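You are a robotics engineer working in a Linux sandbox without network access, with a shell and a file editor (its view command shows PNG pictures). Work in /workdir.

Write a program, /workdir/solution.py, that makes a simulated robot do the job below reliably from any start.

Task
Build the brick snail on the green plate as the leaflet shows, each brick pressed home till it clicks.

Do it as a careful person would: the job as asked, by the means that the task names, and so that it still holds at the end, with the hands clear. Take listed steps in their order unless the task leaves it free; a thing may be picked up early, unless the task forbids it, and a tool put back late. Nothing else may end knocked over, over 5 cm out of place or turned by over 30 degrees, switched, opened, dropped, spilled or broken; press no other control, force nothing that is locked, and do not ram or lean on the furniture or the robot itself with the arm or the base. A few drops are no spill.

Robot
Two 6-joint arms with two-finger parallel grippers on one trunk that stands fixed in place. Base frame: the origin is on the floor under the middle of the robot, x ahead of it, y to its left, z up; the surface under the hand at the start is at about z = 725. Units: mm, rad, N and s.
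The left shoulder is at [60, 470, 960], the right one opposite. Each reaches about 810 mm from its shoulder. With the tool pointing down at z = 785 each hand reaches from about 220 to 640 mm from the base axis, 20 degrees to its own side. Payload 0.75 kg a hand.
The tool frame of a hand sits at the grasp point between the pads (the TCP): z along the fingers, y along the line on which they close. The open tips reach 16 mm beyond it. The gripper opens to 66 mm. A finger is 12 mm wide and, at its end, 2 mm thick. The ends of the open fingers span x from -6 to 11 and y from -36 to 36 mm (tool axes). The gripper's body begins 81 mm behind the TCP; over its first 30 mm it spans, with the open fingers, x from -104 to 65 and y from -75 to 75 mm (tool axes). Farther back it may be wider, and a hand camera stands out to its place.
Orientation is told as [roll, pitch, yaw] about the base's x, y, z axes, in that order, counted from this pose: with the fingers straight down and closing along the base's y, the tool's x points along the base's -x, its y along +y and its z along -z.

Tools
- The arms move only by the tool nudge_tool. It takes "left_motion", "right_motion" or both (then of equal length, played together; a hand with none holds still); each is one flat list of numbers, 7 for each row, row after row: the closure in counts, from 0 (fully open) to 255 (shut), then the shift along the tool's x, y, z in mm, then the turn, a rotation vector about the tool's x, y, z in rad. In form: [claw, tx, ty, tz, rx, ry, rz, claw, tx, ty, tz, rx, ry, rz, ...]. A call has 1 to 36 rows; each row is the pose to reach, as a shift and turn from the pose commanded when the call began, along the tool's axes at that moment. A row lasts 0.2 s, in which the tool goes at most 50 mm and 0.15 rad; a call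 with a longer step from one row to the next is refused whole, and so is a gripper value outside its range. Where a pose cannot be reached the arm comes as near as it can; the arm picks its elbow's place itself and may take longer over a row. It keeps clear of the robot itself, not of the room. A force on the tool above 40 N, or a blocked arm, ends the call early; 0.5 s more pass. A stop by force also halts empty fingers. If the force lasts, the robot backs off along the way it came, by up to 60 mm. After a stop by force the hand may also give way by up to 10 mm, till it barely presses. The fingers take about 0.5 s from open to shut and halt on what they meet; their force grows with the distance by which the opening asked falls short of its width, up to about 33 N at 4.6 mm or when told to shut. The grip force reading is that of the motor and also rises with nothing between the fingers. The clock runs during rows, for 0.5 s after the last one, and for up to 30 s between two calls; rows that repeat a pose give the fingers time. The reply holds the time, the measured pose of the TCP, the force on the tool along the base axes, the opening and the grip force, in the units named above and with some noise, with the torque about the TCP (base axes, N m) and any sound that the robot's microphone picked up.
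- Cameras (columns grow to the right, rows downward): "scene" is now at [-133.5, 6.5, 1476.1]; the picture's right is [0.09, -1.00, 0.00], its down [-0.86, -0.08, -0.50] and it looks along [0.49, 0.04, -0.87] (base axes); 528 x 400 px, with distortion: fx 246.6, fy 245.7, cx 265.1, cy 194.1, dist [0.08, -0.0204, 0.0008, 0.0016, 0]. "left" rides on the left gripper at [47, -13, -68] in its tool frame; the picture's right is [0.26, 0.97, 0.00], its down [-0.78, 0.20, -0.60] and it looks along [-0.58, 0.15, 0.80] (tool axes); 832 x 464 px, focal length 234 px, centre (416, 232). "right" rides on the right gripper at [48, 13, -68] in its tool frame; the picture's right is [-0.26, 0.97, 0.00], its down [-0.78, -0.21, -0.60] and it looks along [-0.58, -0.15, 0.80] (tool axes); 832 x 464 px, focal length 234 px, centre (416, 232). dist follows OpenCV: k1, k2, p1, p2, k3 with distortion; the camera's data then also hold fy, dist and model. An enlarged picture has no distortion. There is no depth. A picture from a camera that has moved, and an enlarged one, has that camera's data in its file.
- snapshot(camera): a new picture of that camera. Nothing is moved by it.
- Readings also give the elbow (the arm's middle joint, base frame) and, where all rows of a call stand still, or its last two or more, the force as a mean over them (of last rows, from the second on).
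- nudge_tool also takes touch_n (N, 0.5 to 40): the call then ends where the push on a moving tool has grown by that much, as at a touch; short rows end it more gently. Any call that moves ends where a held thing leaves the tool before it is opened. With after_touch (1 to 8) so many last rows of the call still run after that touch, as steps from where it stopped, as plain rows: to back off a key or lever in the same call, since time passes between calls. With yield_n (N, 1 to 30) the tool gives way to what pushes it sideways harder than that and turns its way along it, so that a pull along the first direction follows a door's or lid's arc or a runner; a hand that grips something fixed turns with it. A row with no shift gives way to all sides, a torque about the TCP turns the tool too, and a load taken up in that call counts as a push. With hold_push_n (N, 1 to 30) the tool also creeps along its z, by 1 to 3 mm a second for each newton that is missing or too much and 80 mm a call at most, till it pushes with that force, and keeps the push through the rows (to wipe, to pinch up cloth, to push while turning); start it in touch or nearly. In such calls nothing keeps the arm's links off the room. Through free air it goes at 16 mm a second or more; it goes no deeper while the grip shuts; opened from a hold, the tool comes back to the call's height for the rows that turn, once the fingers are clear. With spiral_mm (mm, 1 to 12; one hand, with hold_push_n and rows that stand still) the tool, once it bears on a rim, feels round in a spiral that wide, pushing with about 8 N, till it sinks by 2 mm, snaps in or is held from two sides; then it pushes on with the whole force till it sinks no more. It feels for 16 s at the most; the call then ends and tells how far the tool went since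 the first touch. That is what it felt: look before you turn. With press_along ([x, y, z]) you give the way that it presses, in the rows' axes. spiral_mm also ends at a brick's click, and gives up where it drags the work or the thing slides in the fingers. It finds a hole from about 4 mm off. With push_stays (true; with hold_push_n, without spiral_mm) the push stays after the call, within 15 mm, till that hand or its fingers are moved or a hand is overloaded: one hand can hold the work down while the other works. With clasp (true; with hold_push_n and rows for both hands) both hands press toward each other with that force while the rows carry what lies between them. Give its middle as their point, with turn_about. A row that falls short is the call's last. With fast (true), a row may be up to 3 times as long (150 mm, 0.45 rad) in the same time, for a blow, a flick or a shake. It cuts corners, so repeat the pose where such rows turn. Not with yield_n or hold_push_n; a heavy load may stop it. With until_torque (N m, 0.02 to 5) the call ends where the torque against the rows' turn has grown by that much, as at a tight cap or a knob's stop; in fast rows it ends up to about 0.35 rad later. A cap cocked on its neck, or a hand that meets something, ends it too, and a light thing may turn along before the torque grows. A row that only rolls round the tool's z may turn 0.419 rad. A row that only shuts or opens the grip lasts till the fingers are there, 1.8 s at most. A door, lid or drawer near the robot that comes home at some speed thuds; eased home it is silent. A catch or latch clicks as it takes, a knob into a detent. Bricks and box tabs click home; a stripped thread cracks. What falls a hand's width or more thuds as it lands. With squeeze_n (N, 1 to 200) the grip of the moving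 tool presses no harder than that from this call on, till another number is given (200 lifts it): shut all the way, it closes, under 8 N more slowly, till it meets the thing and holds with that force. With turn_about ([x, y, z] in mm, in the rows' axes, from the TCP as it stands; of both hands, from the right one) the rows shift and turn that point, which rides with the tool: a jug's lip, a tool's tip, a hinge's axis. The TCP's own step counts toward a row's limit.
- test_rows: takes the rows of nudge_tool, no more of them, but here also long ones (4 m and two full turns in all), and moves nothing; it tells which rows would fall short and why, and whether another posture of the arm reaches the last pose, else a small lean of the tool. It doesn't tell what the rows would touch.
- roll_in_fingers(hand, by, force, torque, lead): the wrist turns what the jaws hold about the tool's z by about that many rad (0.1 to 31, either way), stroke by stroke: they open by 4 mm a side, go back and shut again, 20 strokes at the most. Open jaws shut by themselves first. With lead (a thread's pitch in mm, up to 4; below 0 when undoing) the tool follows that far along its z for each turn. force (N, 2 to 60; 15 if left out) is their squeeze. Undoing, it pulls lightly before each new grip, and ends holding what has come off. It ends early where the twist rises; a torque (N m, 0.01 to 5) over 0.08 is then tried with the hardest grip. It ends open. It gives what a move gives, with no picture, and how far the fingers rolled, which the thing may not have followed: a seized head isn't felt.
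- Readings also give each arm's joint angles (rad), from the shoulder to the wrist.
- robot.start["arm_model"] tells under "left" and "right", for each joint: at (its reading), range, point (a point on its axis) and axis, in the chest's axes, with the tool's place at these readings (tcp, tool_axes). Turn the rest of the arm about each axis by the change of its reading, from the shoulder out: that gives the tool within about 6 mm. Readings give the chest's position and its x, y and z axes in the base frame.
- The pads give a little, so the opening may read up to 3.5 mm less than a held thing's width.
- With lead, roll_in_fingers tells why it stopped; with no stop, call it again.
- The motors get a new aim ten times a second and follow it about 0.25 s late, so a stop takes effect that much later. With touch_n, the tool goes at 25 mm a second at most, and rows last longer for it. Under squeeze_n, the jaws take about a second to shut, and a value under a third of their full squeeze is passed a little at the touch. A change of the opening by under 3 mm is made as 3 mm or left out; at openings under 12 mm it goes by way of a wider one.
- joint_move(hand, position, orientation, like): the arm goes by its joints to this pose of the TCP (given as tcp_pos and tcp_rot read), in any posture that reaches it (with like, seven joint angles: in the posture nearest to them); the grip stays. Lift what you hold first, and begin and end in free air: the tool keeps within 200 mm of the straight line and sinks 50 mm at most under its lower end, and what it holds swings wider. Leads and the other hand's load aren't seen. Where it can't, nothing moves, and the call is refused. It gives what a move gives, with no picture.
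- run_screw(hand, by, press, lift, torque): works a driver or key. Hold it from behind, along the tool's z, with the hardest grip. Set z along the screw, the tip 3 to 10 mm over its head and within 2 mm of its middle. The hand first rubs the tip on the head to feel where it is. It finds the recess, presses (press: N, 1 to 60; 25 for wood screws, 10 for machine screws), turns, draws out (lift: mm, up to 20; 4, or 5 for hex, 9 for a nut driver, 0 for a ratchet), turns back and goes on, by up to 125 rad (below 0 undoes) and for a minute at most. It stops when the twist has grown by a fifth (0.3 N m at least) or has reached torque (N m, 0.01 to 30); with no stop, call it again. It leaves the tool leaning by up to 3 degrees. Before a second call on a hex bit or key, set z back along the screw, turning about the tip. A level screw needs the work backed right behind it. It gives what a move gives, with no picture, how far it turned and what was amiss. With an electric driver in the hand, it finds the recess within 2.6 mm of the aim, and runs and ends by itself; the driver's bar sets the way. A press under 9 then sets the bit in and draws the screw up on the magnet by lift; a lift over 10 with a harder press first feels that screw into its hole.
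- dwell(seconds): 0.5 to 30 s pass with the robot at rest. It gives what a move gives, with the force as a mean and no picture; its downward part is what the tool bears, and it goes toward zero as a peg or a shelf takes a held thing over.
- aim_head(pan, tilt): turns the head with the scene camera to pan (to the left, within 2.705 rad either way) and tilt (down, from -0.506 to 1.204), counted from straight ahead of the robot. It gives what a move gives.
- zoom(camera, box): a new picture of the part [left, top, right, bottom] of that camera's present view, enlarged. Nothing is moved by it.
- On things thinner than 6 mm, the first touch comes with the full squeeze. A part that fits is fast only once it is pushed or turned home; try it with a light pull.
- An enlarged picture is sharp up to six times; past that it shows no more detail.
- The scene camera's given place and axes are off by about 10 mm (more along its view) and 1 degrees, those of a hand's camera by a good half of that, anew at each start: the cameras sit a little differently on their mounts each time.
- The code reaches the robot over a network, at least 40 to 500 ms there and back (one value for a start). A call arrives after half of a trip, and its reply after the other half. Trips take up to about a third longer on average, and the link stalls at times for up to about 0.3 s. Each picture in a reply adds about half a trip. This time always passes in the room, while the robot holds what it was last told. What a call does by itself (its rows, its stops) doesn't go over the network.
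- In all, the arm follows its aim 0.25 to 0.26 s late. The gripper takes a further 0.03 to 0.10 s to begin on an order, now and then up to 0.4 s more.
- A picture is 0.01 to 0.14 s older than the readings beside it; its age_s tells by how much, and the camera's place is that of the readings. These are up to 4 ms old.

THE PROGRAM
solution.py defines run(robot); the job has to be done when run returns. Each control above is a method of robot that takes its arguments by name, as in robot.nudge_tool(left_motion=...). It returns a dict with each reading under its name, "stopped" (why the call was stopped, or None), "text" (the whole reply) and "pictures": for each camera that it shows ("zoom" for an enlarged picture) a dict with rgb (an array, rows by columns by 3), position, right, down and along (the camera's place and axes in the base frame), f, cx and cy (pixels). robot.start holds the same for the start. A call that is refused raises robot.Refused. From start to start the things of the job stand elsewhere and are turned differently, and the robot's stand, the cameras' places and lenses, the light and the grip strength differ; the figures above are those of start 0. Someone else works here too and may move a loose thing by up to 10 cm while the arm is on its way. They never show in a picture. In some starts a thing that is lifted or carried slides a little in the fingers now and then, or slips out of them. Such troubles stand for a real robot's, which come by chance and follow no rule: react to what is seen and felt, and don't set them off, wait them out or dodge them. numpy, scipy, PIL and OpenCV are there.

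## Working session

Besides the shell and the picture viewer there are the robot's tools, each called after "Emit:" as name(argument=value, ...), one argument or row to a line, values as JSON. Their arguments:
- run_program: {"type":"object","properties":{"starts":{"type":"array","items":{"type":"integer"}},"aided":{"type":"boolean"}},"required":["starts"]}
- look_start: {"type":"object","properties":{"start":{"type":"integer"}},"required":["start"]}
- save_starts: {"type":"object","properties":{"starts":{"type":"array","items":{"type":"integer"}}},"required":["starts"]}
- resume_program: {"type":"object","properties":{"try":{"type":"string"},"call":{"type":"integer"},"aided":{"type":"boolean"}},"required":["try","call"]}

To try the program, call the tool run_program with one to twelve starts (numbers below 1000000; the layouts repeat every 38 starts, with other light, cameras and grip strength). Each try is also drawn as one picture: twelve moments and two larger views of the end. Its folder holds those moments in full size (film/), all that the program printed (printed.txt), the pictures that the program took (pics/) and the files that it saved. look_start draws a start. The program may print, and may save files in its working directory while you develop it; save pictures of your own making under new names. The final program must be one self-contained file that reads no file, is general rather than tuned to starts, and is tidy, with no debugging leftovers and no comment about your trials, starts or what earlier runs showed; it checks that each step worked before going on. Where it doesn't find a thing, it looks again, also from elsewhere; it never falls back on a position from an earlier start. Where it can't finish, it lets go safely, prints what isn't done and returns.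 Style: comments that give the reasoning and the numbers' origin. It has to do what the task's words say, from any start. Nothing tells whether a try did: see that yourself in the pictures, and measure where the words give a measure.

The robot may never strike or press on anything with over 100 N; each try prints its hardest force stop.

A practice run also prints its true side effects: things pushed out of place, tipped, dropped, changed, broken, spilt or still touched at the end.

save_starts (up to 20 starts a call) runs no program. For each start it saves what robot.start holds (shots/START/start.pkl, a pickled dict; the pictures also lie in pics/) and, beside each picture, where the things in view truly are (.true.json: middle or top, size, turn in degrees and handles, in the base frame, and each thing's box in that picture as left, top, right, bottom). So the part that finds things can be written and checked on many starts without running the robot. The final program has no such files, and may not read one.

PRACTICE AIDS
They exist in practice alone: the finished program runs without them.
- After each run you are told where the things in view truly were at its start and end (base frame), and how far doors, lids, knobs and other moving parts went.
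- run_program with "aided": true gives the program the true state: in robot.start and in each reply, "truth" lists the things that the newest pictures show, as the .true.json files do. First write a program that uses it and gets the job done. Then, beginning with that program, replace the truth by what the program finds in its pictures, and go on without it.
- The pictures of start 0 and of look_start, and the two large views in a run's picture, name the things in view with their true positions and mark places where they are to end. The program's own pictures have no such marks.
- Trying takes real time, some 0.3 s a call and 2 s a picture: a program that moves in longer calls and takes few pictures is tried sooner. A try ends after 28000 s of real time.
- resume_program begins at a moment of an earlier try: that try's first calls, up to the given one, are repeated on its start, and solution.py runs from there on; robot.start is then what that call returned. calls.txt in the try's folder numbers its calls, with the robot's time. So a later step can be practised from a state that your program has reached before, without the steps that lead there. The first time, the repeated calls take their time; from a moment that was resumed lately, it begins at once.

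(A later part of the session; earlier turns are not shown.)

Emit:
run_program(
  starts=[18,53,54,55,56,76,77,79],
)

```text
start 18: the program ran to its end; ended at 751 s after 682 calls; force stops 0; side effects: none; picture: runs/024_start18/film.png
truly, at the start (base frame, mm): green base plate middle [376.0, -79.0, 730.0], turned -142.0 degrees; yellow two-by-four brick middle [325.0, -290.0, 742.0], turned -86.0 degrees; yellow two-by-four brick middle [393.0, 214.0, 742.0], turned -87.0 degrees; red two-by-four brick middle [454.0, 229.0, 742.0], turned 69.0 degrees; orange two-by-two sloped brick middle [386.0, -339.0, 742.0], turned -89.0 degrees; orange two-by-two sloped brick middle [448.0, 141.0, 742.0], turned -6.0 degrees; red two-by-two building tile middle [387.0, -272.0, 733.0], turned -88.0 degrees; yellow two-by-two brick middle [389.0, 132.0, 742.0], turned 94.0 degrees; yellow two-by-two brick middle [326.0, -371.0, 742.0], turned 91.0 degrees; black round brick middle [276.0, 256.0, 737.0], turned -30.0 degrees; black round brick middle [339.0, 344.0, 737.0], turned -154.0 degrees; grey brick tray middle [398.0, -312.0, 732.0], turned -89.0 degrees; white brick tray middle [400.0, 165.0, 732.0], turned -90.0 degrees; brick snail leaflet middle [712.0, -79.0, 858.0], turned -85.0 degrees
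truly, at the end (base frame, mm): green base plate middle [377.0, -83.0, 730.0], turned -140.0 degrees; yellow two-by-four brick middle [401.0, -63.0, 743.0], turned -140.0 degrees; yellow two-by-four brick middle [352.0, -104.0, 743.0], turned -140.0 degrees; red two-by-four brick middle [389.0, -73.0, 762.0], turned 40.0 degrees; orange two-by-two sloped brick middle [401.0, -63.0, 782.0], turned 40.0 degrees; orange two-by-two sloped brick middle [377.0, -83.0, 782.0], turned -140.0 degrees; red two-by-two building tile middle [389.0, -73.0, 792.0], turned -50.0 degrees; yellow two-by-two brick middle [340.0, -114.0, 781.0], turned 130.0 degrees; yellow two-by-two brick middle [340.0, -114.0, 762.0], turned 130.0 degrees; black round brick middle [328.0, -113.0, 801.0], turned -81.0 degrees; black round brick middle [338.0, -125.0, 801.0], turned 156.0 degrees; grey brick tray middle [398.0, -312.0, 732.0], turned -89.0 degrees; white brick tray middle [401.0, 165.0, 732.0], turned -90.0 degrees
 3.4 plate [ 376.8  -84.3  725.3    0.1    0.1 -140.6] H [ 0.6  0.1 27.2]
[671 738s] TEXT ['heard: click']
[671 738s]      push 11 [ 0.85 -0.46  1.11  0.01 -0.02 -0.  ] 9.3 14.5
[671 738s]   LANDED True
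[672 739s]      push 3 [ 0.99 -0.45  1.21  0.01 -0.02 -0.  ] 5.1 14.5
[676 742s]   inspect 0.77 0.79 -0.04076151767810643
[676 742s] BUILT 10 home 10
The snail is built.
[681 751s] END real 1266

start 53: the program ran to its end; ended at 683 s after 588 calls; force stops 0; side effects: none; picture: runs/024_start53/film.png
truly, at the start (base frame, mm): green base plate middle [436.0, 79.0, 730.0], turned 0.0 degrees; yellow two-by-four brick middle [314.0, -164.0, 742.0], turned -74.0 degrees; yellow two-by-four brick middle [374.0, 477.0, 737.0], turned 38.0 degrees; red two-by-four brick middle [446.0, 372.0, 742.0], turned 16.0 degrees; orange two-by-two sloped brick middle [384.0, -199.0, 742.0], turned -77.0 degrees; orange two-by-two sloped brick middle [537.0, 385.0, 737.0], turned 86.0 degrees; red two-by-two building tile middle [371.0, -133.0, 733.0], turned -76.0 degrees; yellow two-by-two brick middle [389.0, 282.0, 742.0], turned 94.0 degrees; yellow two-by-two brick middle [331.0, -242.0, 742.0], turned 102.0 degrees; black round brick middle [418.0, 321.0, 742.0], turned -102.0 degrees; black round brick middle [284.0, 482.0, 737.0], turned 141.0 degrees; white brick tray middle [400.0, 315.0, 732.0], turned -90.0 degrees; grey brick tray middle [390.0, -170.0, 732.0], turned -77.0 degrees
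truly, at the end (base frame, mm): green base plate middle [429.0, 88.0, 730.0], turned 0.0 degrees; yellow two-by-four brick middle [397.0, 88.0, 743.0], turned 180.0 degrees; yellow two-by-four brick middle [461.0, 88.0, 743.0], turned 0.0 degrees; red two-by-four brick middle [445.0, 88.0, 762.0], turned 0.0 degrees; orange two-by-two sloped brick middle [429.0, 88.0, 781.0], turned 180.0 degrees; orange two-by-two sloped brick middle [461.0, 88.0, 782.0], turned -1.0 degrees; red two-by-two building tile middle [445.0, 88.0, 792.0], turned -91.0 degrees; yellow two-by-two brick middle [381.0, 88.0, 762.0], turned 90.0 degrees; yellow two-by-two brick middle [381.0, 88.0, 782.0], turned 90.0 degrees; black round brick middle [373.0, 96.0, 801.0], turned 170.0 degrees; black round brick middle [373.0, 80.0, 801.0], turned 52.0 degrees; white brick tray middle [405.0, 314.0, 732.0], turned -90.0 degrees; grey brick tray middle [392.0, -174.0, 732.0], turned -77.0 degrees
[576 668s]   sight 0.57 0.80 REL [-0.28 -0.09  4.71 -0.6  -0.18 -0.  ] F 2.4 plate [ 430.3   89.7  724.7    0.2    0.3 -179.1] H [-0.1  0.2 25.1]
[578 670s] TEXT ['heard: click']
[578 670s]      push 9 [ 0.1  -0.48  0.04 -0.61 -0.22 -0.  ] 6.0 14.4
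[578 670s]   LANDED True
[582 674s]   inspect 0.77 0.79 -1.3414310862376198
[582 674s] BUILT 10 home 10
The snail is built.
[587 683s] END real 1107

start 54: the program ran to its end; ended at 994 s after 807 calls; force stops 0; side effects: none; picture: runs/024_start54/film.png
truly, at the start (base frame, mm): green base plate middle [432.0, 72.0, 730.0], turned -123.0 degrees; yellow two-by-four brick middle [302.0, -144.0, 742.0], turned -83.0 degrees; yellow two-by-four brick middle [469.0, 367.0, 742.0], turned 128.0 degrees; red two-by-four brick middle [474.0, 460.0, 737.0], turned 64.0 degrees; orange two-by-two sloped brick middle [365.0, -189.0, 742.0], turned -86.0 degrees; orange two-by-two sloped brick middle [420.0, 231.0, 742.0], turned 179.0 degrees; red two-by-two building tile middle [362.0, -122.0, 733.0], turned -84.0 degrees; yellow two-by-two brick middle [389.0, 282.0, 742.0], turned 94.0 degrees; yellow two-by-two brick middle [307.0, -224.0, 742.0], turned 94.0 degrees; black round brick middle [320.0, 467.0, 737.0], turned -128.0 degrees; black round brick middle [405.0, 361.0, 742.0], turned -107.0 degrees; white brick tray middle [400.0, 315.0, 732.0], turned -90.0 degrees; grey brick tray middle [375.0, -161.0, 732.0], turned -86.0 degrees; brick snail leaflet middle [717.0, -17.0, 858.0], turned -96.0 degrees
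truly, at the end (base frame, mm): green base plate middle [423.0, 85.0, 730.0], turned -122.0 degrees; yellow two-by-four brick middle [440.0, 113.0, 743.0], turned -122.0 degrees; yellow two-by-four brick middle [406.0, 58.0, 743.0], turned -122.0 degrees; red two-by-four brick middle [414.0, 72.0, 762.0], turned 58.0 degrees; orange two-by-two sloped brick middle [423.0, 85.0, 782.0], turned 58.0 degrees; orange two-by-two sloped brick middle [406.0, 58.0, 781.0], turned -122.0 degrees; red two-by-two building tile middle [414.0, 72.0, 792.0], turned -32.0 degrees; yellow two-by-two brick middle [448.0, 126.0, 762.0], turned 148.0 degrees; yellow two-by-two brick middle [448.0, 126.0, 782.0], turned 148.0 degrees; black round brick middle [446.0, 137.0, 801.0], turned -160.0 degrees; black round brick middle [459.0, 129.0, 801.0], turned -139.0 degrees; white brick tray middle [401.0, 314.0, 732.0], turned -90.0 degrees; grey brick tray middle [375.0, -161.0, 732.0], turned -86.0 degrees
4.4
[794 977s]   LANDED True
[795 978s] TEXT ['heard: click']
[795 978s]      push 13 [ 0.24 -1.04 -1.05  0.63  0.01 -0.  ] 11.5 14.4
[796 979s]      push 3 [ 0.24 -1.04 -0.85  0.63  0.01 -0.  ] 6.6 14.4
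[797 981s]      push 3 [ 0.61 -0.45 -0.73  0.75 -0.22 -0.  ] -0.4 14.4
[801 984s]   inspect 0.73 0.77 0.7949264404768428
[801 984s] BUILT 10 home 10
The snail is built.
[806 994s] END real 1743

start 55: the program ran to its end; ended at 684 s after 645 calls; force stops 0; side effects: none; picture: runs/024_start55/film.png
truly, at the start (base frame, mm): green base plate middle [305.0, -28.0, 730.0], turned 20.0 degrees; yellow two-by-four brick middle [313.0, -250.0, 742.0], turned -79.0 degrees; yellow two-by-four brick middle [383.0, 392.0, 737.0], turned 151.0 degrees; red two-by-four brick middle [420.0, 292.0, 742.0], turned -175.0 degrees; orange two-by-two sloped brick middle [379.0, -291.0, 742.0], turned -82.0 degrees; orange two-by-two sloped brick middle [547.0, 217.0, 737.0], turned 102.0 degrees; red two-by-two building tile middle [372.0, -224.0, 733.0], turned -81.0 degrees; yellow two-by-two brick middle [389.0, 182.0, 742.0], turned 94.0 degrees; yellow two-by-two brick middle [323.0, -330.0, 742.0], turned 98.0 degrees; black round brick middle [368.0, 252.0, 742.0], turned 94.0 degrees; black round brick middle [493.0, 200.0, 742.0], turned -146.0 degrees; grey brick tray middle [388.0, -262.0, 732.0], turned -82.0 degrees; white brick tray middle [400.0, 215.0, 732.0], turned -90.0 degrees; brick snail leaflet middle [743.0, -54.0, 858.0], turned -85.0 degrees
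truly, at the end (base frame, mm): green base plate middle [304.0, -31.0, 730.0], turned 18.0 degrees; yellow two-by-four brick middle [335.0, -21.0, 743.0], turned -162.0 degrees; yellow two-by-four brick middle [274.0, -40.0, 743.0], turned 18.0 degrees; red two-by-four brick middle [320.0, -26.0, 762.0], turned 18.0 degrees; orange two-by-two sloped brick middle [335.0, -21.0, 782.0], turned 18.0 degrees; orange two-by-two sloped brick middle [304.0, -30.0, 782.0], turned -162.0 degrees; red two-by-two building tile middle [319.0, -26.0, 792.0], turned -73.0 degrees; yellow two-by-two brick middle [259.0, -45.0, 782.0], turned -72.0 degrees; yellow two-by-two brick middle [259.0, -45.0, 762.0], turned 108.0 degrees; black round brick middle [253.0, -55.0, 801.0], turned 21.0 degrees; black round brick middle [248.0, -39.0, 801.0], turned 141.0 degrees; grey brick tray middle [388.0, -262.0, 732.0], turned -82.0 degrees; white brick tray middle [404.0, 208.0, 732.0], turned -89.0 degrees
3]
[636 671s]   LANDED True
[637 673s]      push 13 [-0.29 -0.64  1.48 -0.26  0.28 -0.  ] 5.5 14.6
[638 674s] TEXT ['heard: click']
[638 674s]      push 17 [-0.64 -1.81 -1.21 -0.55  0.33 -0.  ] 15.3 14.6
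[639 675s]      push 5 [-0.68 -2.09 -1.2  -0.78  0.32  0.  ] 3.4 14.6
[643 679s]   inspect 0.74 0.77 -1.6227403308370754
[643 679s] BUILT 10 home 10
The snail is built.
[644 684s] END real 1263

start 56: the program ran to its end; ended at 792 s after 623 calls; force stops 0; side effects: none; picture: runs/024_start56/film.png
truly, at the start (base frame, mm): green base plate middle [376.0, -79.0, 730.0], turned -142.0 degrees; yellow two-by-four brick middle [325.0, -290.0, 742.0], turned -86.0 degrees; yellow two-by-four brick middle [393.0, 214.0, 742.0], turned -87.0 degrees; red two-by-four brick middle [454.0, 229.0, 742.0], turned 69.0 degrees; orange two-by-two sloped brick middle [386.0, -339.0, 742.0], turned -89.0 degrees; orange two-by-two sloped brick middle [448.0, 141.0, 742.0], turned -6.0 degrees; red two-by-two building tile middle [387.0, -272.0, 733.0], turned -88.0 degrees; yellow two-by-two brick middle [389.0, 132.0, 742.0], turned 94.0 degrees; yellow two-by-two brick middle [326.0, -371.0, 742.0], turned 91.0 degrees; black round brick middle [276.0, 256.0, 737.0], turned -30.0 degrees; black round brick middle [339.0, 344.0, 737.0], turned -154.0 degrees; white brick tray middle [400.0, 165.0, 732.0], turned -90.0 degrees; grey brick tray middle [398.0, -312.0, 732.0], turned -89.0 degrees; brick snail leaflet middle [712.0, -79.0, 858.0], turned -85.0 degrees
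truly, at the end (base frame, mm): green base plate middle [372.0, -89.0, 730.0], turned -141.0 degrees; yellow two-by-four brick middle [397.0, -69.0, 743.0], turned -141.0 degrees; yellow two-by-four brick middle [347.0, -109.0, 743.0], turned -141.0 degrees; red two-by-four brick middle [384.0, -79.0, 762.0], turned 39.0 degrees; orange two-by-two sloped brick middle [397.0, -69.0, 782.0], turned 39.0 degrees; orange two-by-two sloped brick middle [372.0, -89.0, 781.0], turned -141.0 degrees; red two-by-two building tile middle [384.0, -79.0, 792.0], turned -51.0 degrees; yellow two-by-two brick middle [335.0, -119.0, 782.0], turned 129.0 degrees; yellow two-by-two brick middle [335.0, -119.0, 762.0], turned 129.0 degrees; black round brick middle [323.0, -118.0, 801.0], turned -81.0 degrees; black round brick middle [333.0, -131.0, 801.0], turned 156.0 degrees; grey brick tray middle [398.0, -312.0, 732.0], turned -89.0 degrees; white brick tray middle [400.0, 165.0, 732.0], turned -90.0 degrees
[611 775s]   sight 0.51 0.73 REL [ 0.28 -0.13  4.77  0.09 -0.03 -0.  ] F 2.5 plate [ 377.3  -94.5  725.     0.     0.2 -140.5] H [-0.3  0.  24.5]
[613 778s] TEXT ['heard: click']
[613 778s]      push 10 [ 1.52  0.35  0.63  0.09 -0.39 -0.  ] 5.4 14.3
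[613 778s]   LANDED True
[617 782s]   inspect 0.65 0.75 0.5667714472292005
[617 782s] BUILT 10 home 10
The snail is built.
[622 791s] END real 1278

start 76: the program ran to its end; ended at 1053 s after 763 calls; force stops 0; side effects: none; picture: runs/024_start76/film.png
truly, at the start (base frame, mm): green base plate middle [343.0, -115.0, 730.0], turned -167.0 degrees; yellow two-by-four brick middle [226.0, -302.0, 742.0], turned -80.0 degrees; yellow two-by-four brick middle [267.0, 310.0, 737.0], turned 5.0 degrees; red two-by-four brick middle [356.0, 299.0, 737.0], turned 178.0 degrees; orange two-by-two sloped brick middle [291.0, -343.0, 742.0], turned -83.0 degrees; orange two-by-two sloped brick middle [402.0, 117.0, 742.0], turned -90.0 degrees; red two-by-two building tile middle [285.0, -277.0, 733.0], turned -82.0 degrees; yellow two-by-two brick middle [334.0, 114.0, 742.0], turned 96.0 degrees; yellow two-by-two brick middle [235.0, -381.0, 742.0], turned 97.0 degrees; black round brick middle [382.0, 206.0, 742.0], turned -92.0 degrees; black round brick middle [417.0, 202.0, 742.0], turned 36.0 degrees; white brick tray middle [345.0, 147.0, 732.0], turned -88.0 degrees; grey brick tray middle [300.0, -315.0, 732.0], turned -83.0 degrees; brick snail leaflet middle [707.0, -209.0, 858.0], turned -86.0 degrees
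truly, at the end (base frame, mm): green base plate middle [334.0, -125.0, 730.0], turned -168.0 degrees; yellow two-by-four brick middle [365.0, -119.0, 743.0], turned -168.0 degrees; yellow two-by-four brick middle [302.0, -132.0, 743.0], turned 12.0 degrees; red two-by-four brick middle [318.0, -128.0, 762.0], turned 11.0 degrees; orange two-by-two sloped brick middle [302.0, -132.0, 782.0], turned -168.0 degrees; orange two-by-two sloped brick middle [334.0, -125.0, 782.0], turned 11.0 degrees; red two-by-two building tile middle [318.0, -129.0, 792.0], turned -78.0 degrees; yellow two-by-two brick middle [381.0, -116.0, 782.0], turned 102.0 degrees; yellow two-by-two brick middle [381.0, -116.0, 762.0], turned 102.0 degrees; black round brick middle [387.0, -106.0, 801.0], turned 6.0 degrees; black round brick middle [390.0, -122.0, 801.0], turned 137.0 degrees; grey brick tray middle [300.0, -315.0, 732.0], turned -83.0 degrees; white brick tray middle [345.0, 147.0, 732.0], turned -88.0 degrees
-0.32 -0.  ] 14.6 14.4
[751 1035s] TEXT ['heard: click']
[751 1035s]      push 17 [-0.43 -0.9   0.02  0.   -0.08 -0.  ] 14.9 14.4
[752 1036s]      push 4 [-0.46 -0.8   0.02  0.01  0.04 -0.  ] 9.9 14.4
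[753 1038s]      push 3 [-1.1  -1.37  0.01 -0.16  0.1  -0.  ] 1.6 14.4
[757 1042s]   inspect 0.78 0.77 0.5767140373264965
[757 1042s] BUILT 10 home 10
The snail is built.
[762 1052s] END real 1761

start 77: the program ran to its end; ended at 565 s after 561 calls; force stops 0; side effects: none; picture: runs/024_start77/film.png
truly, at the start (base frame, mm): green base plate middle [312.0, -26.0, 730.0], turned -24.0 degrees; yellow two-by-four brick middle [289.0, -239.0, 742.0], turned -90.0 degrees; yellow two-by-four brick middle [409.0, 371.0, 737.0], turned -45.0 degrees; red two-by-four brick middle [311.0, 379.0, 737.0], turned -23.0 degrees; orange two-by-two sloped brick middle [346.0, -292.0, 742.0], turned -93.0 degrees; orange two-by-two sloped brick middle [482.0, 285.0, 737.0], turned -42.0 degrees; red two-by-two building tile middle [352.0, -225.0, 733.0], turned -92.0 degrees; yellow two-by-two brick middle [301.0, 177.0, 742.0], turned 92.0 degrees; yellow two-by-two brick middle [284.0, -319.0, 742.0], turned 87.0 degrees; black round brick middle [283.0, 220.0, 742.0], turned -149.0 degrees; black round brick middle [250.0, 356.0, 737.0], turned -140.0 degrees; grey brick tray middle [360.0, -265.0, 732.0], turned -93.0 degrees; white brick tray middle [314.0, 209.0, 732.0], turned -92.0 degrees; brick snail leaflet middle [716.0, -72.0, 858.0], turned -86.0 degrees
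truly, at the end (base frame, mm): green base plate middle [312.0, -22.0, 730.0], turned -24.0 degrees; yellow two-by-four brick middle [341.0, -35.0, 743.0], turned -24.0 degrees; yellow two-by-four brick middle [283.0, -8.0, 743.0], turned -24.0 degrees; red two-by-four brick middle [326.0, -28.0, 762.0], turned -24.0 degrees; orange two-by-two sloped brick middle [341.0, -34.0, 782.0], turned -24.0 degrees; orange two-by-two sloped brick middle [312.0, -21.0, 782.0], turned 156.0 degrees; red two-by-two building tile middle [326.0, -28.0, 792.0], turned 66.0 degrees; yellow two-by-two brick middle [268.0, -2.0, 762.0], turned 66.0 degrees; yellow two-by-two brick middle [268.0, -2.0, 782.0], turned -114.0 degrees; black round brick middle [258.0, -6.0, 801.0], turned 97.0 degrees; black round brick middle [264.0, 9.0, 801.0], turned 105.0 degrees; grey brick tray middle [360.0, -271.0, 732.0], turned -93.0 degrees; white brick tray middle [314.0, 209.0, 732.0], turned -92.0 degrees
2.8]
[553 555s]      push 8 [ 0.09 -0.74  1.56 -0.14  0.18  0.  ] 4.8 14.3
[553 555s]   LANDED True
[554 556s] TEXT ['heard: click']
[554 556s]      push 13 [-0.12 -0.94  0.73 -0.33  0.02  0.  ] 14.8 14.3
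[555 557s]      push 4 [ 1.13 -1.56  0.8  -0.42 -0.25  0.  ] 2.7 14.3
[559 561s]   inspect 0.68 0.72 0.1360385690917667
[559 561s] BUILT 10 home 10
The snail is built.
[560 565s] END real 1041

start 79: the program ran to its end; ended at 734 s after 591 calls; force stops 0; side effects: none; picture: runs/024_start79/film.png
truly, at the start (base frame, mm): green base plate middle [404.0, 14.0, 730.0], turned 154.0 degrees; yellow two-by-four brick middle [317.0, -196.0, 742.0], turned -85.0 degrees; yellow two-by-four brick middle [428.0, 313.0, 742.0], turned 10.0 degrees; red two-by-four brick middle [324.0, 421.0, 737.0], turned -17.0 degrees; orange two-by-two sloped brick middle [379.0, -243.0, 742.0], turned -88.0 degrees; orange two-by-two sloped brick middle [451.0, 211.0, 742.0], turned -96.0 degrees; red two-by-two building tile middle [379.0, -176.0, 733.0], turned -87.0 degrees; yellow two-by-two brick middle [382.0, 216.0, 742.0], turned 89.0 degrees; yellow two-by-two brick middle [319.0, -276.0, 742.0], turned 92.0 degrees; black round brick middle [485.0, 288.0, 742.0], turned -140.0 degrees; black round brick middle [348.0, 310.0, 742.0], turned 8.0 degrees; grey brick tray middle [390.0, -216.0, 732.0], turned -88.0 degrees; white brick tray middle [396.0, 248.0, 732.0], turned -95.0 degrees
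truly, at the end (base frame, mm): green base plate middle [409.0, 12.0, 730.0], turned 156.0 degrees; yellow two-by-four brick middle [379.0, 26.0, 743.0], turned 156.0 degrees; yellow two-by-four brick middle [438.0, -1.0, 743.0], turned -24.0 degrees; red two-by-four brick middle [423.0, 6.0, 762.0], turned -24.0 degrees; orange two-by-two sloped brick middle [409.0, 13.0, 781.0], turned 156.0 degrees; orange two-by-two sloped brick middle [438.0, -1.0, 781.0], turned -24.0 degrees; red two-by-two building tile middle [423.0, 6.0, 792.0], turned -114.0 degrees; yellow two-by-two brick middle [365.0, 32.0, 762.0], turned 66.0 degrees; yellow two-by-two brick middle [365.0, 32.0, 781.0], turned 66.0 degrees; black round brick middle [361.0, 43.0, 801.0], turned 107.0 degrees; black round brick middle [354.0, 28.0, 801.0], turned -105.0 degrees; white brick tray middle [396.0, 248.0, 732.0], turned -95.0 degrees; grey brick tray middle [390.0, -216.0, 732.0], turned -88.0 degrees
09 828.89] 14.7 0.0
[565 696s]      push 4 [354.39  24.29 829.21] 6.5 0.0
[566 697s]      push 3 [354.59  24.   829.11] 5.2 0.0
[567 698s] PRESS AGAIN Step(kind='round', colour='black', x=56, y=-8, layer=3, turn=0)
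[572 709s]   inspect 0.79 0.72 0.15947952644822294
[579 717s] TEXT ['heard: click']
[581 719s]      push 3 [362.7   37.25 829.01] 4.9 0.0
The snail is built.
[590 734s] END real 1234
```

```bash
cd /workdir && cp dev/snail.py dev/snail_v024.py && ls runs | tail -5 && ls runs/024* | head -30 && wc -l dev/snail.py solution.py && cat dev/mk.sh && cat dev/verdict.py
```

```text
024_start55
024_start56
024_start76
024_start77
024_start79
runs/024_start18:
calls.txt
film
film.png
log.pkl
pics
printed.txt
solution.py

runs/024_start53:
calls.txt
film
film.png
log.pkl
pics
printed.txt
solution.py

runs/024_start54:
calls.txt
film
film.png
log.pkl
pics
printed.txt
solution.py

runs/024_start55:
calls.txt
film
  1693 dev/snail.py
  1699 solution.py
  3392 total
cd /workdir/src; python3 - <<'PY'
import glob
body='\n\n'.join(open(f).read() for f in sorted(glob.glob('[a-z]_*.py')))
open('/workdir/dev/snail.py','w').write(body)
h=open('/workdir/dev/harness.py').read()
h=h.replace('import snail as S','''class _Proxy:
    def __getattr__(self,k): return _G[k]
    def __setattr__(self,k,v): _G[k]=v
S=_Proxy()''').replace('        from verdict import verdict\n','')
v=open('/workdir/dev/verdict.py').read()
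open('/workdir/solution.py','w').write(body+'\n\n_H=dict(_G=globals(),__name__="harness")\nexec(%r,_H)\n_H["real_run"]=run\nrun=_H["run"]\n'%(v+'\n'+h.replace('S.run(robot)','real_run(robot)')))
PY
import numpy as np,re
WANT=[('yellow two-by-four',-32,0,743),('yellow two-by-four',32,0,743),('red two-by-four',-16,0,762),('orange',-32,0,781.5),('orange',0,0,781.5),('red two-by-two',-16,0,792),('yellow two-by-two',48,0,762),('yellow two-by-two',48,0,781.5),('black',56,-8,801),('black',56,8,801)]
def verdict(things):
    """things: (name, centre, yaw)"""
    pl=[t for t in things if 'plate' in t[0]]
    if not pl: return 'no plate'
    _,c,yaw=pl[0]; best=None
    for a in (yaw,yaw+180):
        r=np.radians(a); R=np.array([[np.cos(r),np.sin(r)],[-np.sin(r),np.cos(r)]]); bad=[]
        for name,x,y,z in WANT:
            ok=False
            for n,p,w in things:
                if n.startswith(name):
                    q=R@(np.array(p[:2])-c[:2])
                    good=np.hypot(q[0]-x,q[1]-y)<2.5 and abs(p[2]-z)<1.3
                    if name=='orange': good&=abs((w-a-(180 if x else 0)+180)%360-180)<5
                    ok|=good
            if not ok: bad.append((name,x,y))
        if best is None or len(bad)<len(best): best=bad
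    return 'ALL TEN RIGHT' if not best else f'WRONG {best}'
def parse(line): return [(m[0].strip(),[float(v) for v in m[1].split(',')],float(m[2])) for m in re.findall(r'[:;] ([a-z\- ]+) middle \[(.*?)\], turned (\S+) degrees',line)]
```

```bash
cd /workdir && for d in runs/024*; do echo "== $d"; grep -n -i -E "After [0-9]+ brick|not done|again|slid|trouble|dropped|lost" $d/printed.txt | head -12; tail -3 $d/printed.txt | cut -c1-200; done
```

```text
== runs/024_start18
130:After 4 bricks: the hand doesn't get to the brick
131:[286 346s] TRUTH at trouble [('left', array([ 296.,  471., 1003.]), 45.6), ('right', array([ 487., -124.,  745.]), 44.5)]
The snail is built.
[681 751s] END real 1266 
                                                                                                                                                                                                        
== runs/024_start53
93:After 3 bricks: the hand doesn't get to the brick
94:[183 223s] TRUTH at trouble [('left', array([542., 394., 758.]), 45.9), ('right', array([ 298., -467., 1002.]), 45.5)]
The snail is built.
[587 683s] END real 1107 
                                                                                                                                                                                                        
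== runs/024_start54
147:After 3 bricks: the fingers closed to 35.6 mm
148:[268 333s] TRUTH at trouble [('left', array([420., 238., 754.]), 35.6), ('right', array([ 294., -471., 1004.]), 45.4)]
334:[626 781s] PRESS AGAIN Step(kind='square', colour='yellow', x=48, y=0, layer=2, turn=0)
336:[640 800s] PRESS AGAIN Step(kind='square', colour='yellow', x=48, y=0, layer=2, turn=0)
The snail is built.
[806 994s] END real 1743 
                                                                                                                                                                                                        
== runs/024_start55
111:[153 173s] PRESS AGAIN Step(kind='long', colour='yellow', x=32, y=0, layer=0, turn=0)
The snail is built.
[644 684s] END real 1263 
                                                                                                                                                                                                        
== runs/024_start56
The snail is built.
[622 791s] END real 1278 
                                                                                                                                                                                                        
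== runs/024_start76
The snail is built.
[762 1052s] END real 1761 
                                                                                                                                                                                                        
== runs/024_start77
The snail is built.
[560 565s] END real 1041 
                                                                                                                                                                                                        
== runs/024_start79
272:[525 647s] PRESS AGAIN Step(kind='round', colour='black', x=56, y=8, layer=3, turn=0)
281:[545 672s] PRESS AGAIN Step(kind='round', colour='black', x=56, y=8, layer=3, turn=0)
291:[567 698s] PRESS AGAIN Step(kind='round', colour='black', x=56, y=-8, layer=3, turn=0)
The snail is built.
[590 734s] END real 1234 
                                                                                                                                                                                                        
```

```bash
cd /workdir && sed -n 112,140p runs/024_start18/printed.txt | cut -c1-260; echo ......; sed -n 78,100p runs/024_start53/printed.txt | cut -c1-260; echo ......; sed -n 130,160p runs/024_start54/printed.txt | cut -c1-260
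```

```text
[223 268s] PLAN slope orange left cost 7.0 at [452. 145. 727.] lean [ 0. -0.] yaw -6 spot (array([275., -15., 725.]), 'tilt 0 > 0', array([ 0., -0.])) real 492
[226 273s]   spy 0.72 [-2.1 -2.5  5.8  0.   0.   1.2]
[229 275s]   spy 0.86 [ 0.8 -0.4  0.9  0.   0.  -0.2]
[237 283s]   feel 0.87 slope [ 0.7  0.   0.5  0.2  0.6 -0. ]
[237 283s]   fetched True 30.8 0.87 [ 0.7  0.   0.5  0.2  0.6 -0. ]
[239 286s]   feel 0.81 slope [-0.1  0.   0.   0.1  0.2  0. ]
[247 298s] TEST right hand would fall short: row 8, 9, 10 (row 8: joint 6 at its end (1 is at the shoulder); short by 14.0 mm 
[248 298s] TEST right hand would fall short: row 8, 9, 10 (row 8: joint 6 at its end (1 is at the shoulder); short by 12.0 mm 
[249 298s] TEST right hand would fall short: row 8, 9, 10 (row 8: joint 6 at its end (1 is at the shoulder); short by 14.0 mm 
[250 298s] PLAN slope orange right cost 7.4 at [278. -15. 725.] lean [ 0. -0.] yaw 0 spot (array([ 485., -120.,  725.]), 'tilt 0 > 0', array([ 0., -0.])) real 531
[252 302s]   spy 0.75 [-4.2 -2.2  0.4  0.   0.  -0.3]
[255 305s]   spy 0.82 [-0.3  0.4 -0.7  0.   0.   0. ]
[262 311s]   feel 0.81 slope [ 0.7 -0.  -1.2 -0.  -0.   0. ]
[262 311s]   fetched True 30.6 0.82 [ 0.7 -0.  -1.2 -0.  -0.   0. ]
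[265 317s]   feel 0.75 slope [ 0.1 -0.  -0.2 -0.1  0.1 -0. ]
[273 327s] PLAN slope orange right cost 0.2 at [ 484. -117.  725.] lean [ 0. -0.] yaw -45 spot None real 574
[277 336s]   spy 0.77 [-7.4 -0.2 -1.1  0.   0.  -0. ]
[280 338s]   spy 0.83 [-0.   0.   0.6  0.   0.  -0. ]
After 4 bricks: the hand doesn't get to the brick
[286 346s] TRUTH at trouble [('left', array([ 296.,  471., 1003.]), 45.6), ('right', array([ 487., -124.,  745.]), 44.5)]
[299 358s] SURVEY [ 373.4  -80.1  725.    -0.    -0.  -142. ] [('sqy', 324, -370, 727, 0.75), ('sqy', 390, 137, 726, 0.77), ('tir', 386, -271, 728, 0.9), ('tir', 691, 33, 728, 0.35), ('lor', 690, 14, 727, 0.21), ('slo', 486, -116, 727, 0.78), ('slo', 694, 25, 
[299 358s] RESUME Step(kind='slope', colour='orange', x=0, y=0, layer=2, turn=0)
[299 358s] PLAN slope orange right cost 5.3 at [ 486. -116.  727.] lean [-8. -8.] yaw -45 spot None real 632
[301 381s]   spy 0.66 [-6.   1.4 -0.6  0.   0.   0.5]
[304 383s]   spy 0.88 [-0.   0.1 -0.5  0.   0.  -0.3]
[311 390s]   feel 0.87 slope [ 0.7 -0.  -0.  -0.3  0.  -0.3]
[311 390s]   fetched True 30.6 0.88 [ 0.7 -0.  -0.  -0.3  0.  -0.3]
[313 393s]   sight 0.83 0.94 REL [66.06 -2.87 47.22 -0.15  0.49 -0.66] F -1.6 plate [ 374.9  -81.   725.8    0.1   -0.2 -141.3] H [ 2.7  0.1 25.7]
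[313 393s]   slant [ 0.39 -0.23]
......
[161 198s]   sight 0.79 0.78 REL [ 0.42 -0.26  4.65 -0.42 -1.09 -0.03] F 2.1 plate [ 443.2   85.7  725.7    1.4   -0.1 -178.6] H [ 1.1  0.  25.2]
[163 201s]      push 8 [-2.09  1.99  3.35  0.03 -0.71 -0.16] 6.7 30.3
[164 201s]   sight 0.80 0.77 REL [-0.06  0.02  3.53 -0.1  -0.63 -0.02] F 6.7 plate [ 445.4   84.   725.8    1.3   -0.2 -178.6] H [ 1.1  0.  25.2]
[164 201s]   LANDED True
[165 202s]      push 20 [-0.23 -0.    2.01  0.08 -0.65 -0.08] 19.8 30.3
[166 203s]      push 26 [-0.04 -0.48 -0.08 -0.09 -0.82  0.04] 19.4 30.7
[167 204s] TEXT ['heard: click']
[167 204s]      push 31 [ 0.24 -0.87 -1.08 -0.09 -0.77  0.03] 32.5 30.7
[168 206s]      push 13 [ 0.66 -0.68 -0.87 -0.08 -0.82  0.03] 17.1 30.3
[169 206s]      push 6 [ 1.01 -1.02 -0.77 -0.14 -0.95 -0.31] 3.6 30.3
[173 210s]   inspect 0.86 0.77 0.11165852957998368
[173 210s] BUILT 3 home 3
[173 210s] PLAN slope orange left cost 2.5 at [539. 391. 727.] lean [ 0. -0.] yaw 88 spot None real 378
[175 215s]   spy 0.77 [ 4.  -1.3  1.4  0.   0.  -1.2]
[178 218s]   spy 0.78 [ 0.4  0.6 -0.2  0.   0.   0.2]
After 3 bricks: the hand doesn't get to the brick
[183 223s] TRUTH at trouble [('left', array([542., 394., 758.]), 45.9), ('right', array([ 298., -467., 1002.]), 45.5)]
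[196 237s] SURVEY [ 438.3   81.3  725.    -0.    -0.  -179.1] [('sqy', 392, 285, 727, 0.79), ('sqy', 340, -243, 726, 0.77), ('tir', 379, -133, 727, 0.87), ('tir', 434, -594, 728, 0.37), ('slo', 392, -199, 727, 0.77), ('slo', 536, 389, 727, 0.67), ('rob', 421, 
[196 237s] RESUME Step(kind='slope', colour='orange', x=-32, y=0, layer=2, turn=3.141592653589793)
[196 237s] PLAN slope orange left cost 3.2 at [536. 389. 727.] lean [ 0. -0.] yaw -93 spot None real 421
[198 251s]   spy 0.65 [-1.  -3.9  0.6  0.   0.   0.6]
[201 254s]   spy 0.85 [ 0.5  0.8  0.8  0.   0.  -0.9]
[209 262s]   feel 0.82 slope [-0.  -0.  -4.4  0.1 -0.   0.1]
......
[243 298s]   sight 0.74 0.76 REL [ 1.66  0.51  6.13  0.35 -0.28  0.11] F 0.4 plate [428.1  90.3 725.6  -0.2   0.2  57.8] H [-1.6 -0.1 24.3]
[245 300s]   sight 0.81 0.75 REL [ 1.27  1.24  4.32  0.48 -0.32  0.09] F 1.6 plate [427.8  90.5 725.8  -0.1   0.3  57.9] H [-1.6 -0.  24.3]
[247 301s]   sight 0.75 0.74 REL [ 0.11  0.09  3.62  0.28 -0.26  0.13] F 2.4 plate [428.5  89.5 725.3  -0.1   0.3  57.8] H [-1.6 -0.1 24.2]
[249 304s]      push 8 [ 0.21 -0.38  3.53  0.4  -0.24  0.14] 8.8 30.4
[250 304s]   sight 0.75 0.74 REL [ 0.1   0.09  3.33  0.36 -0.3   0.18] F 8.8 plate [428.8  89.1 725.2  -0.1   0.3  57.8] H [-1.6 -0.1 24.2]
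[250 304s]   LANDED True
[251 306s]      push 20 [ 0.1  -0.23  2.76  0.26 -0.33  0.25] 18.9 30.4
[252 307s] TEXT ['heard: click']
[252 307s]      push 26 [ 0.01 -0.3   0.18  0.38 -0.45  0.25] 21.0 30.4
[253 308s]      push 8 [ 0.04 -0.16  0.38  0.38 -0.45  0.25] 8.9 30.4
[254 309s]      push 3 [ 0.15 -0.22  0.5   0.44 -0.56  0.19] 7.6 30.4
[255 310s]      push 3 [-0.06  0.58  0.81  0.55 -0.45  0.3 ] 0.5 30.4
[259 314s]   inspect 0.75 0.73 0.25090561557559
[259 314s] BUILT 3 home 3
[259 314s] PLAN slope orange left cost 0.0 at [426. 239. 728.] lean [ 0. -0.] yaw -1 spot None real 598
[261 319s]   spy 0.68 [5.  0.7 1.7 0.  0.  0.8]
[264 323s]   spy 0.81 [0.2 0.  0.5 0.  0.  0.1]
After 3 bricks: the fingers closed to 35.6 mm
[268 333s] TRUTH at trouble [('left', array([420., 238., 754.]), 35.6), ('right', array([ 294., -471., 1004.]), 45.4)]
[281 347s] SURVEY [419.8  82.  725.    0.    0.   57.2] [('sqy', 690, 225, 727, 0.38), ('sqy', 387, 288, 727, 0.82), ('sqy', 299, -222, 726, 0.77), ('sqy', 292, 233, 728, 0.18), ('sqy', 293, 407, 728, 0.16), ('tir', 355, -120, 728, 0.87), ('tir', 702, 105, 728
[281 347s] RESUME Step(kind='slope', colour='orange', x=-32, y=0, layer=2, turn=3.141592653589793)
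[281 347s] PLAN slope orange left cost 1.9 at [417. 237. 727.] lean [ 0. -0.] yaw 180 spot None real 659
[284 371s]   spy 0.77 [ 3.5 -2.4  4.   0.   0.   0.9]
[287 374s]   spy 0.88 [ 0.2 -0.3 -0.3  0.   0.  -0.2]
[293 381s]   feel 0.86 slope [-0.5  0.1 -0.2 -0.2 -0.1 -0.2]
[293 381s]   fetched True 30.4 0.88 [-0.5  0.1 -0.2 -0.2 -0.1 -0.2]
[295 385s]   sight 0.73 0.91 REL [-66.85  -1.51  41.67   0.07   0.41  -0.41] F 0.2 plate [424.3  84.3 725.7   0.2   0.1  57.8] H [ 0.4  0.1 25.2]
[295 385s]   slant [-0.39 -0.22]
[298 390s]   sight 0.82 0.70 REL [-10.81  -4.82  22.64  -0.48   0.25   0.32] F 1.5 plate [425.1  83.6 725.5   0.1  -0.   57.9] H [ 0.5  0.  25.2]
[300 392s]   sight 0.77 0.71 REL [-2.74 -2.06 14.35 -0.57  0.41  0.34] F 1.5 plate [425.3  83.7 725.5   0.    0.   57.9] H [ 0.5  0.1 25.2]
[302 393s]   sight 0.78 0.73 REL [-2.18 -0.91  9.94 -0.65  0.42  0.34] F 1.5 plate [425.4  83.4 725.3  -0.   -0.   57.9] H [ 0.5  0.  25.2]
```

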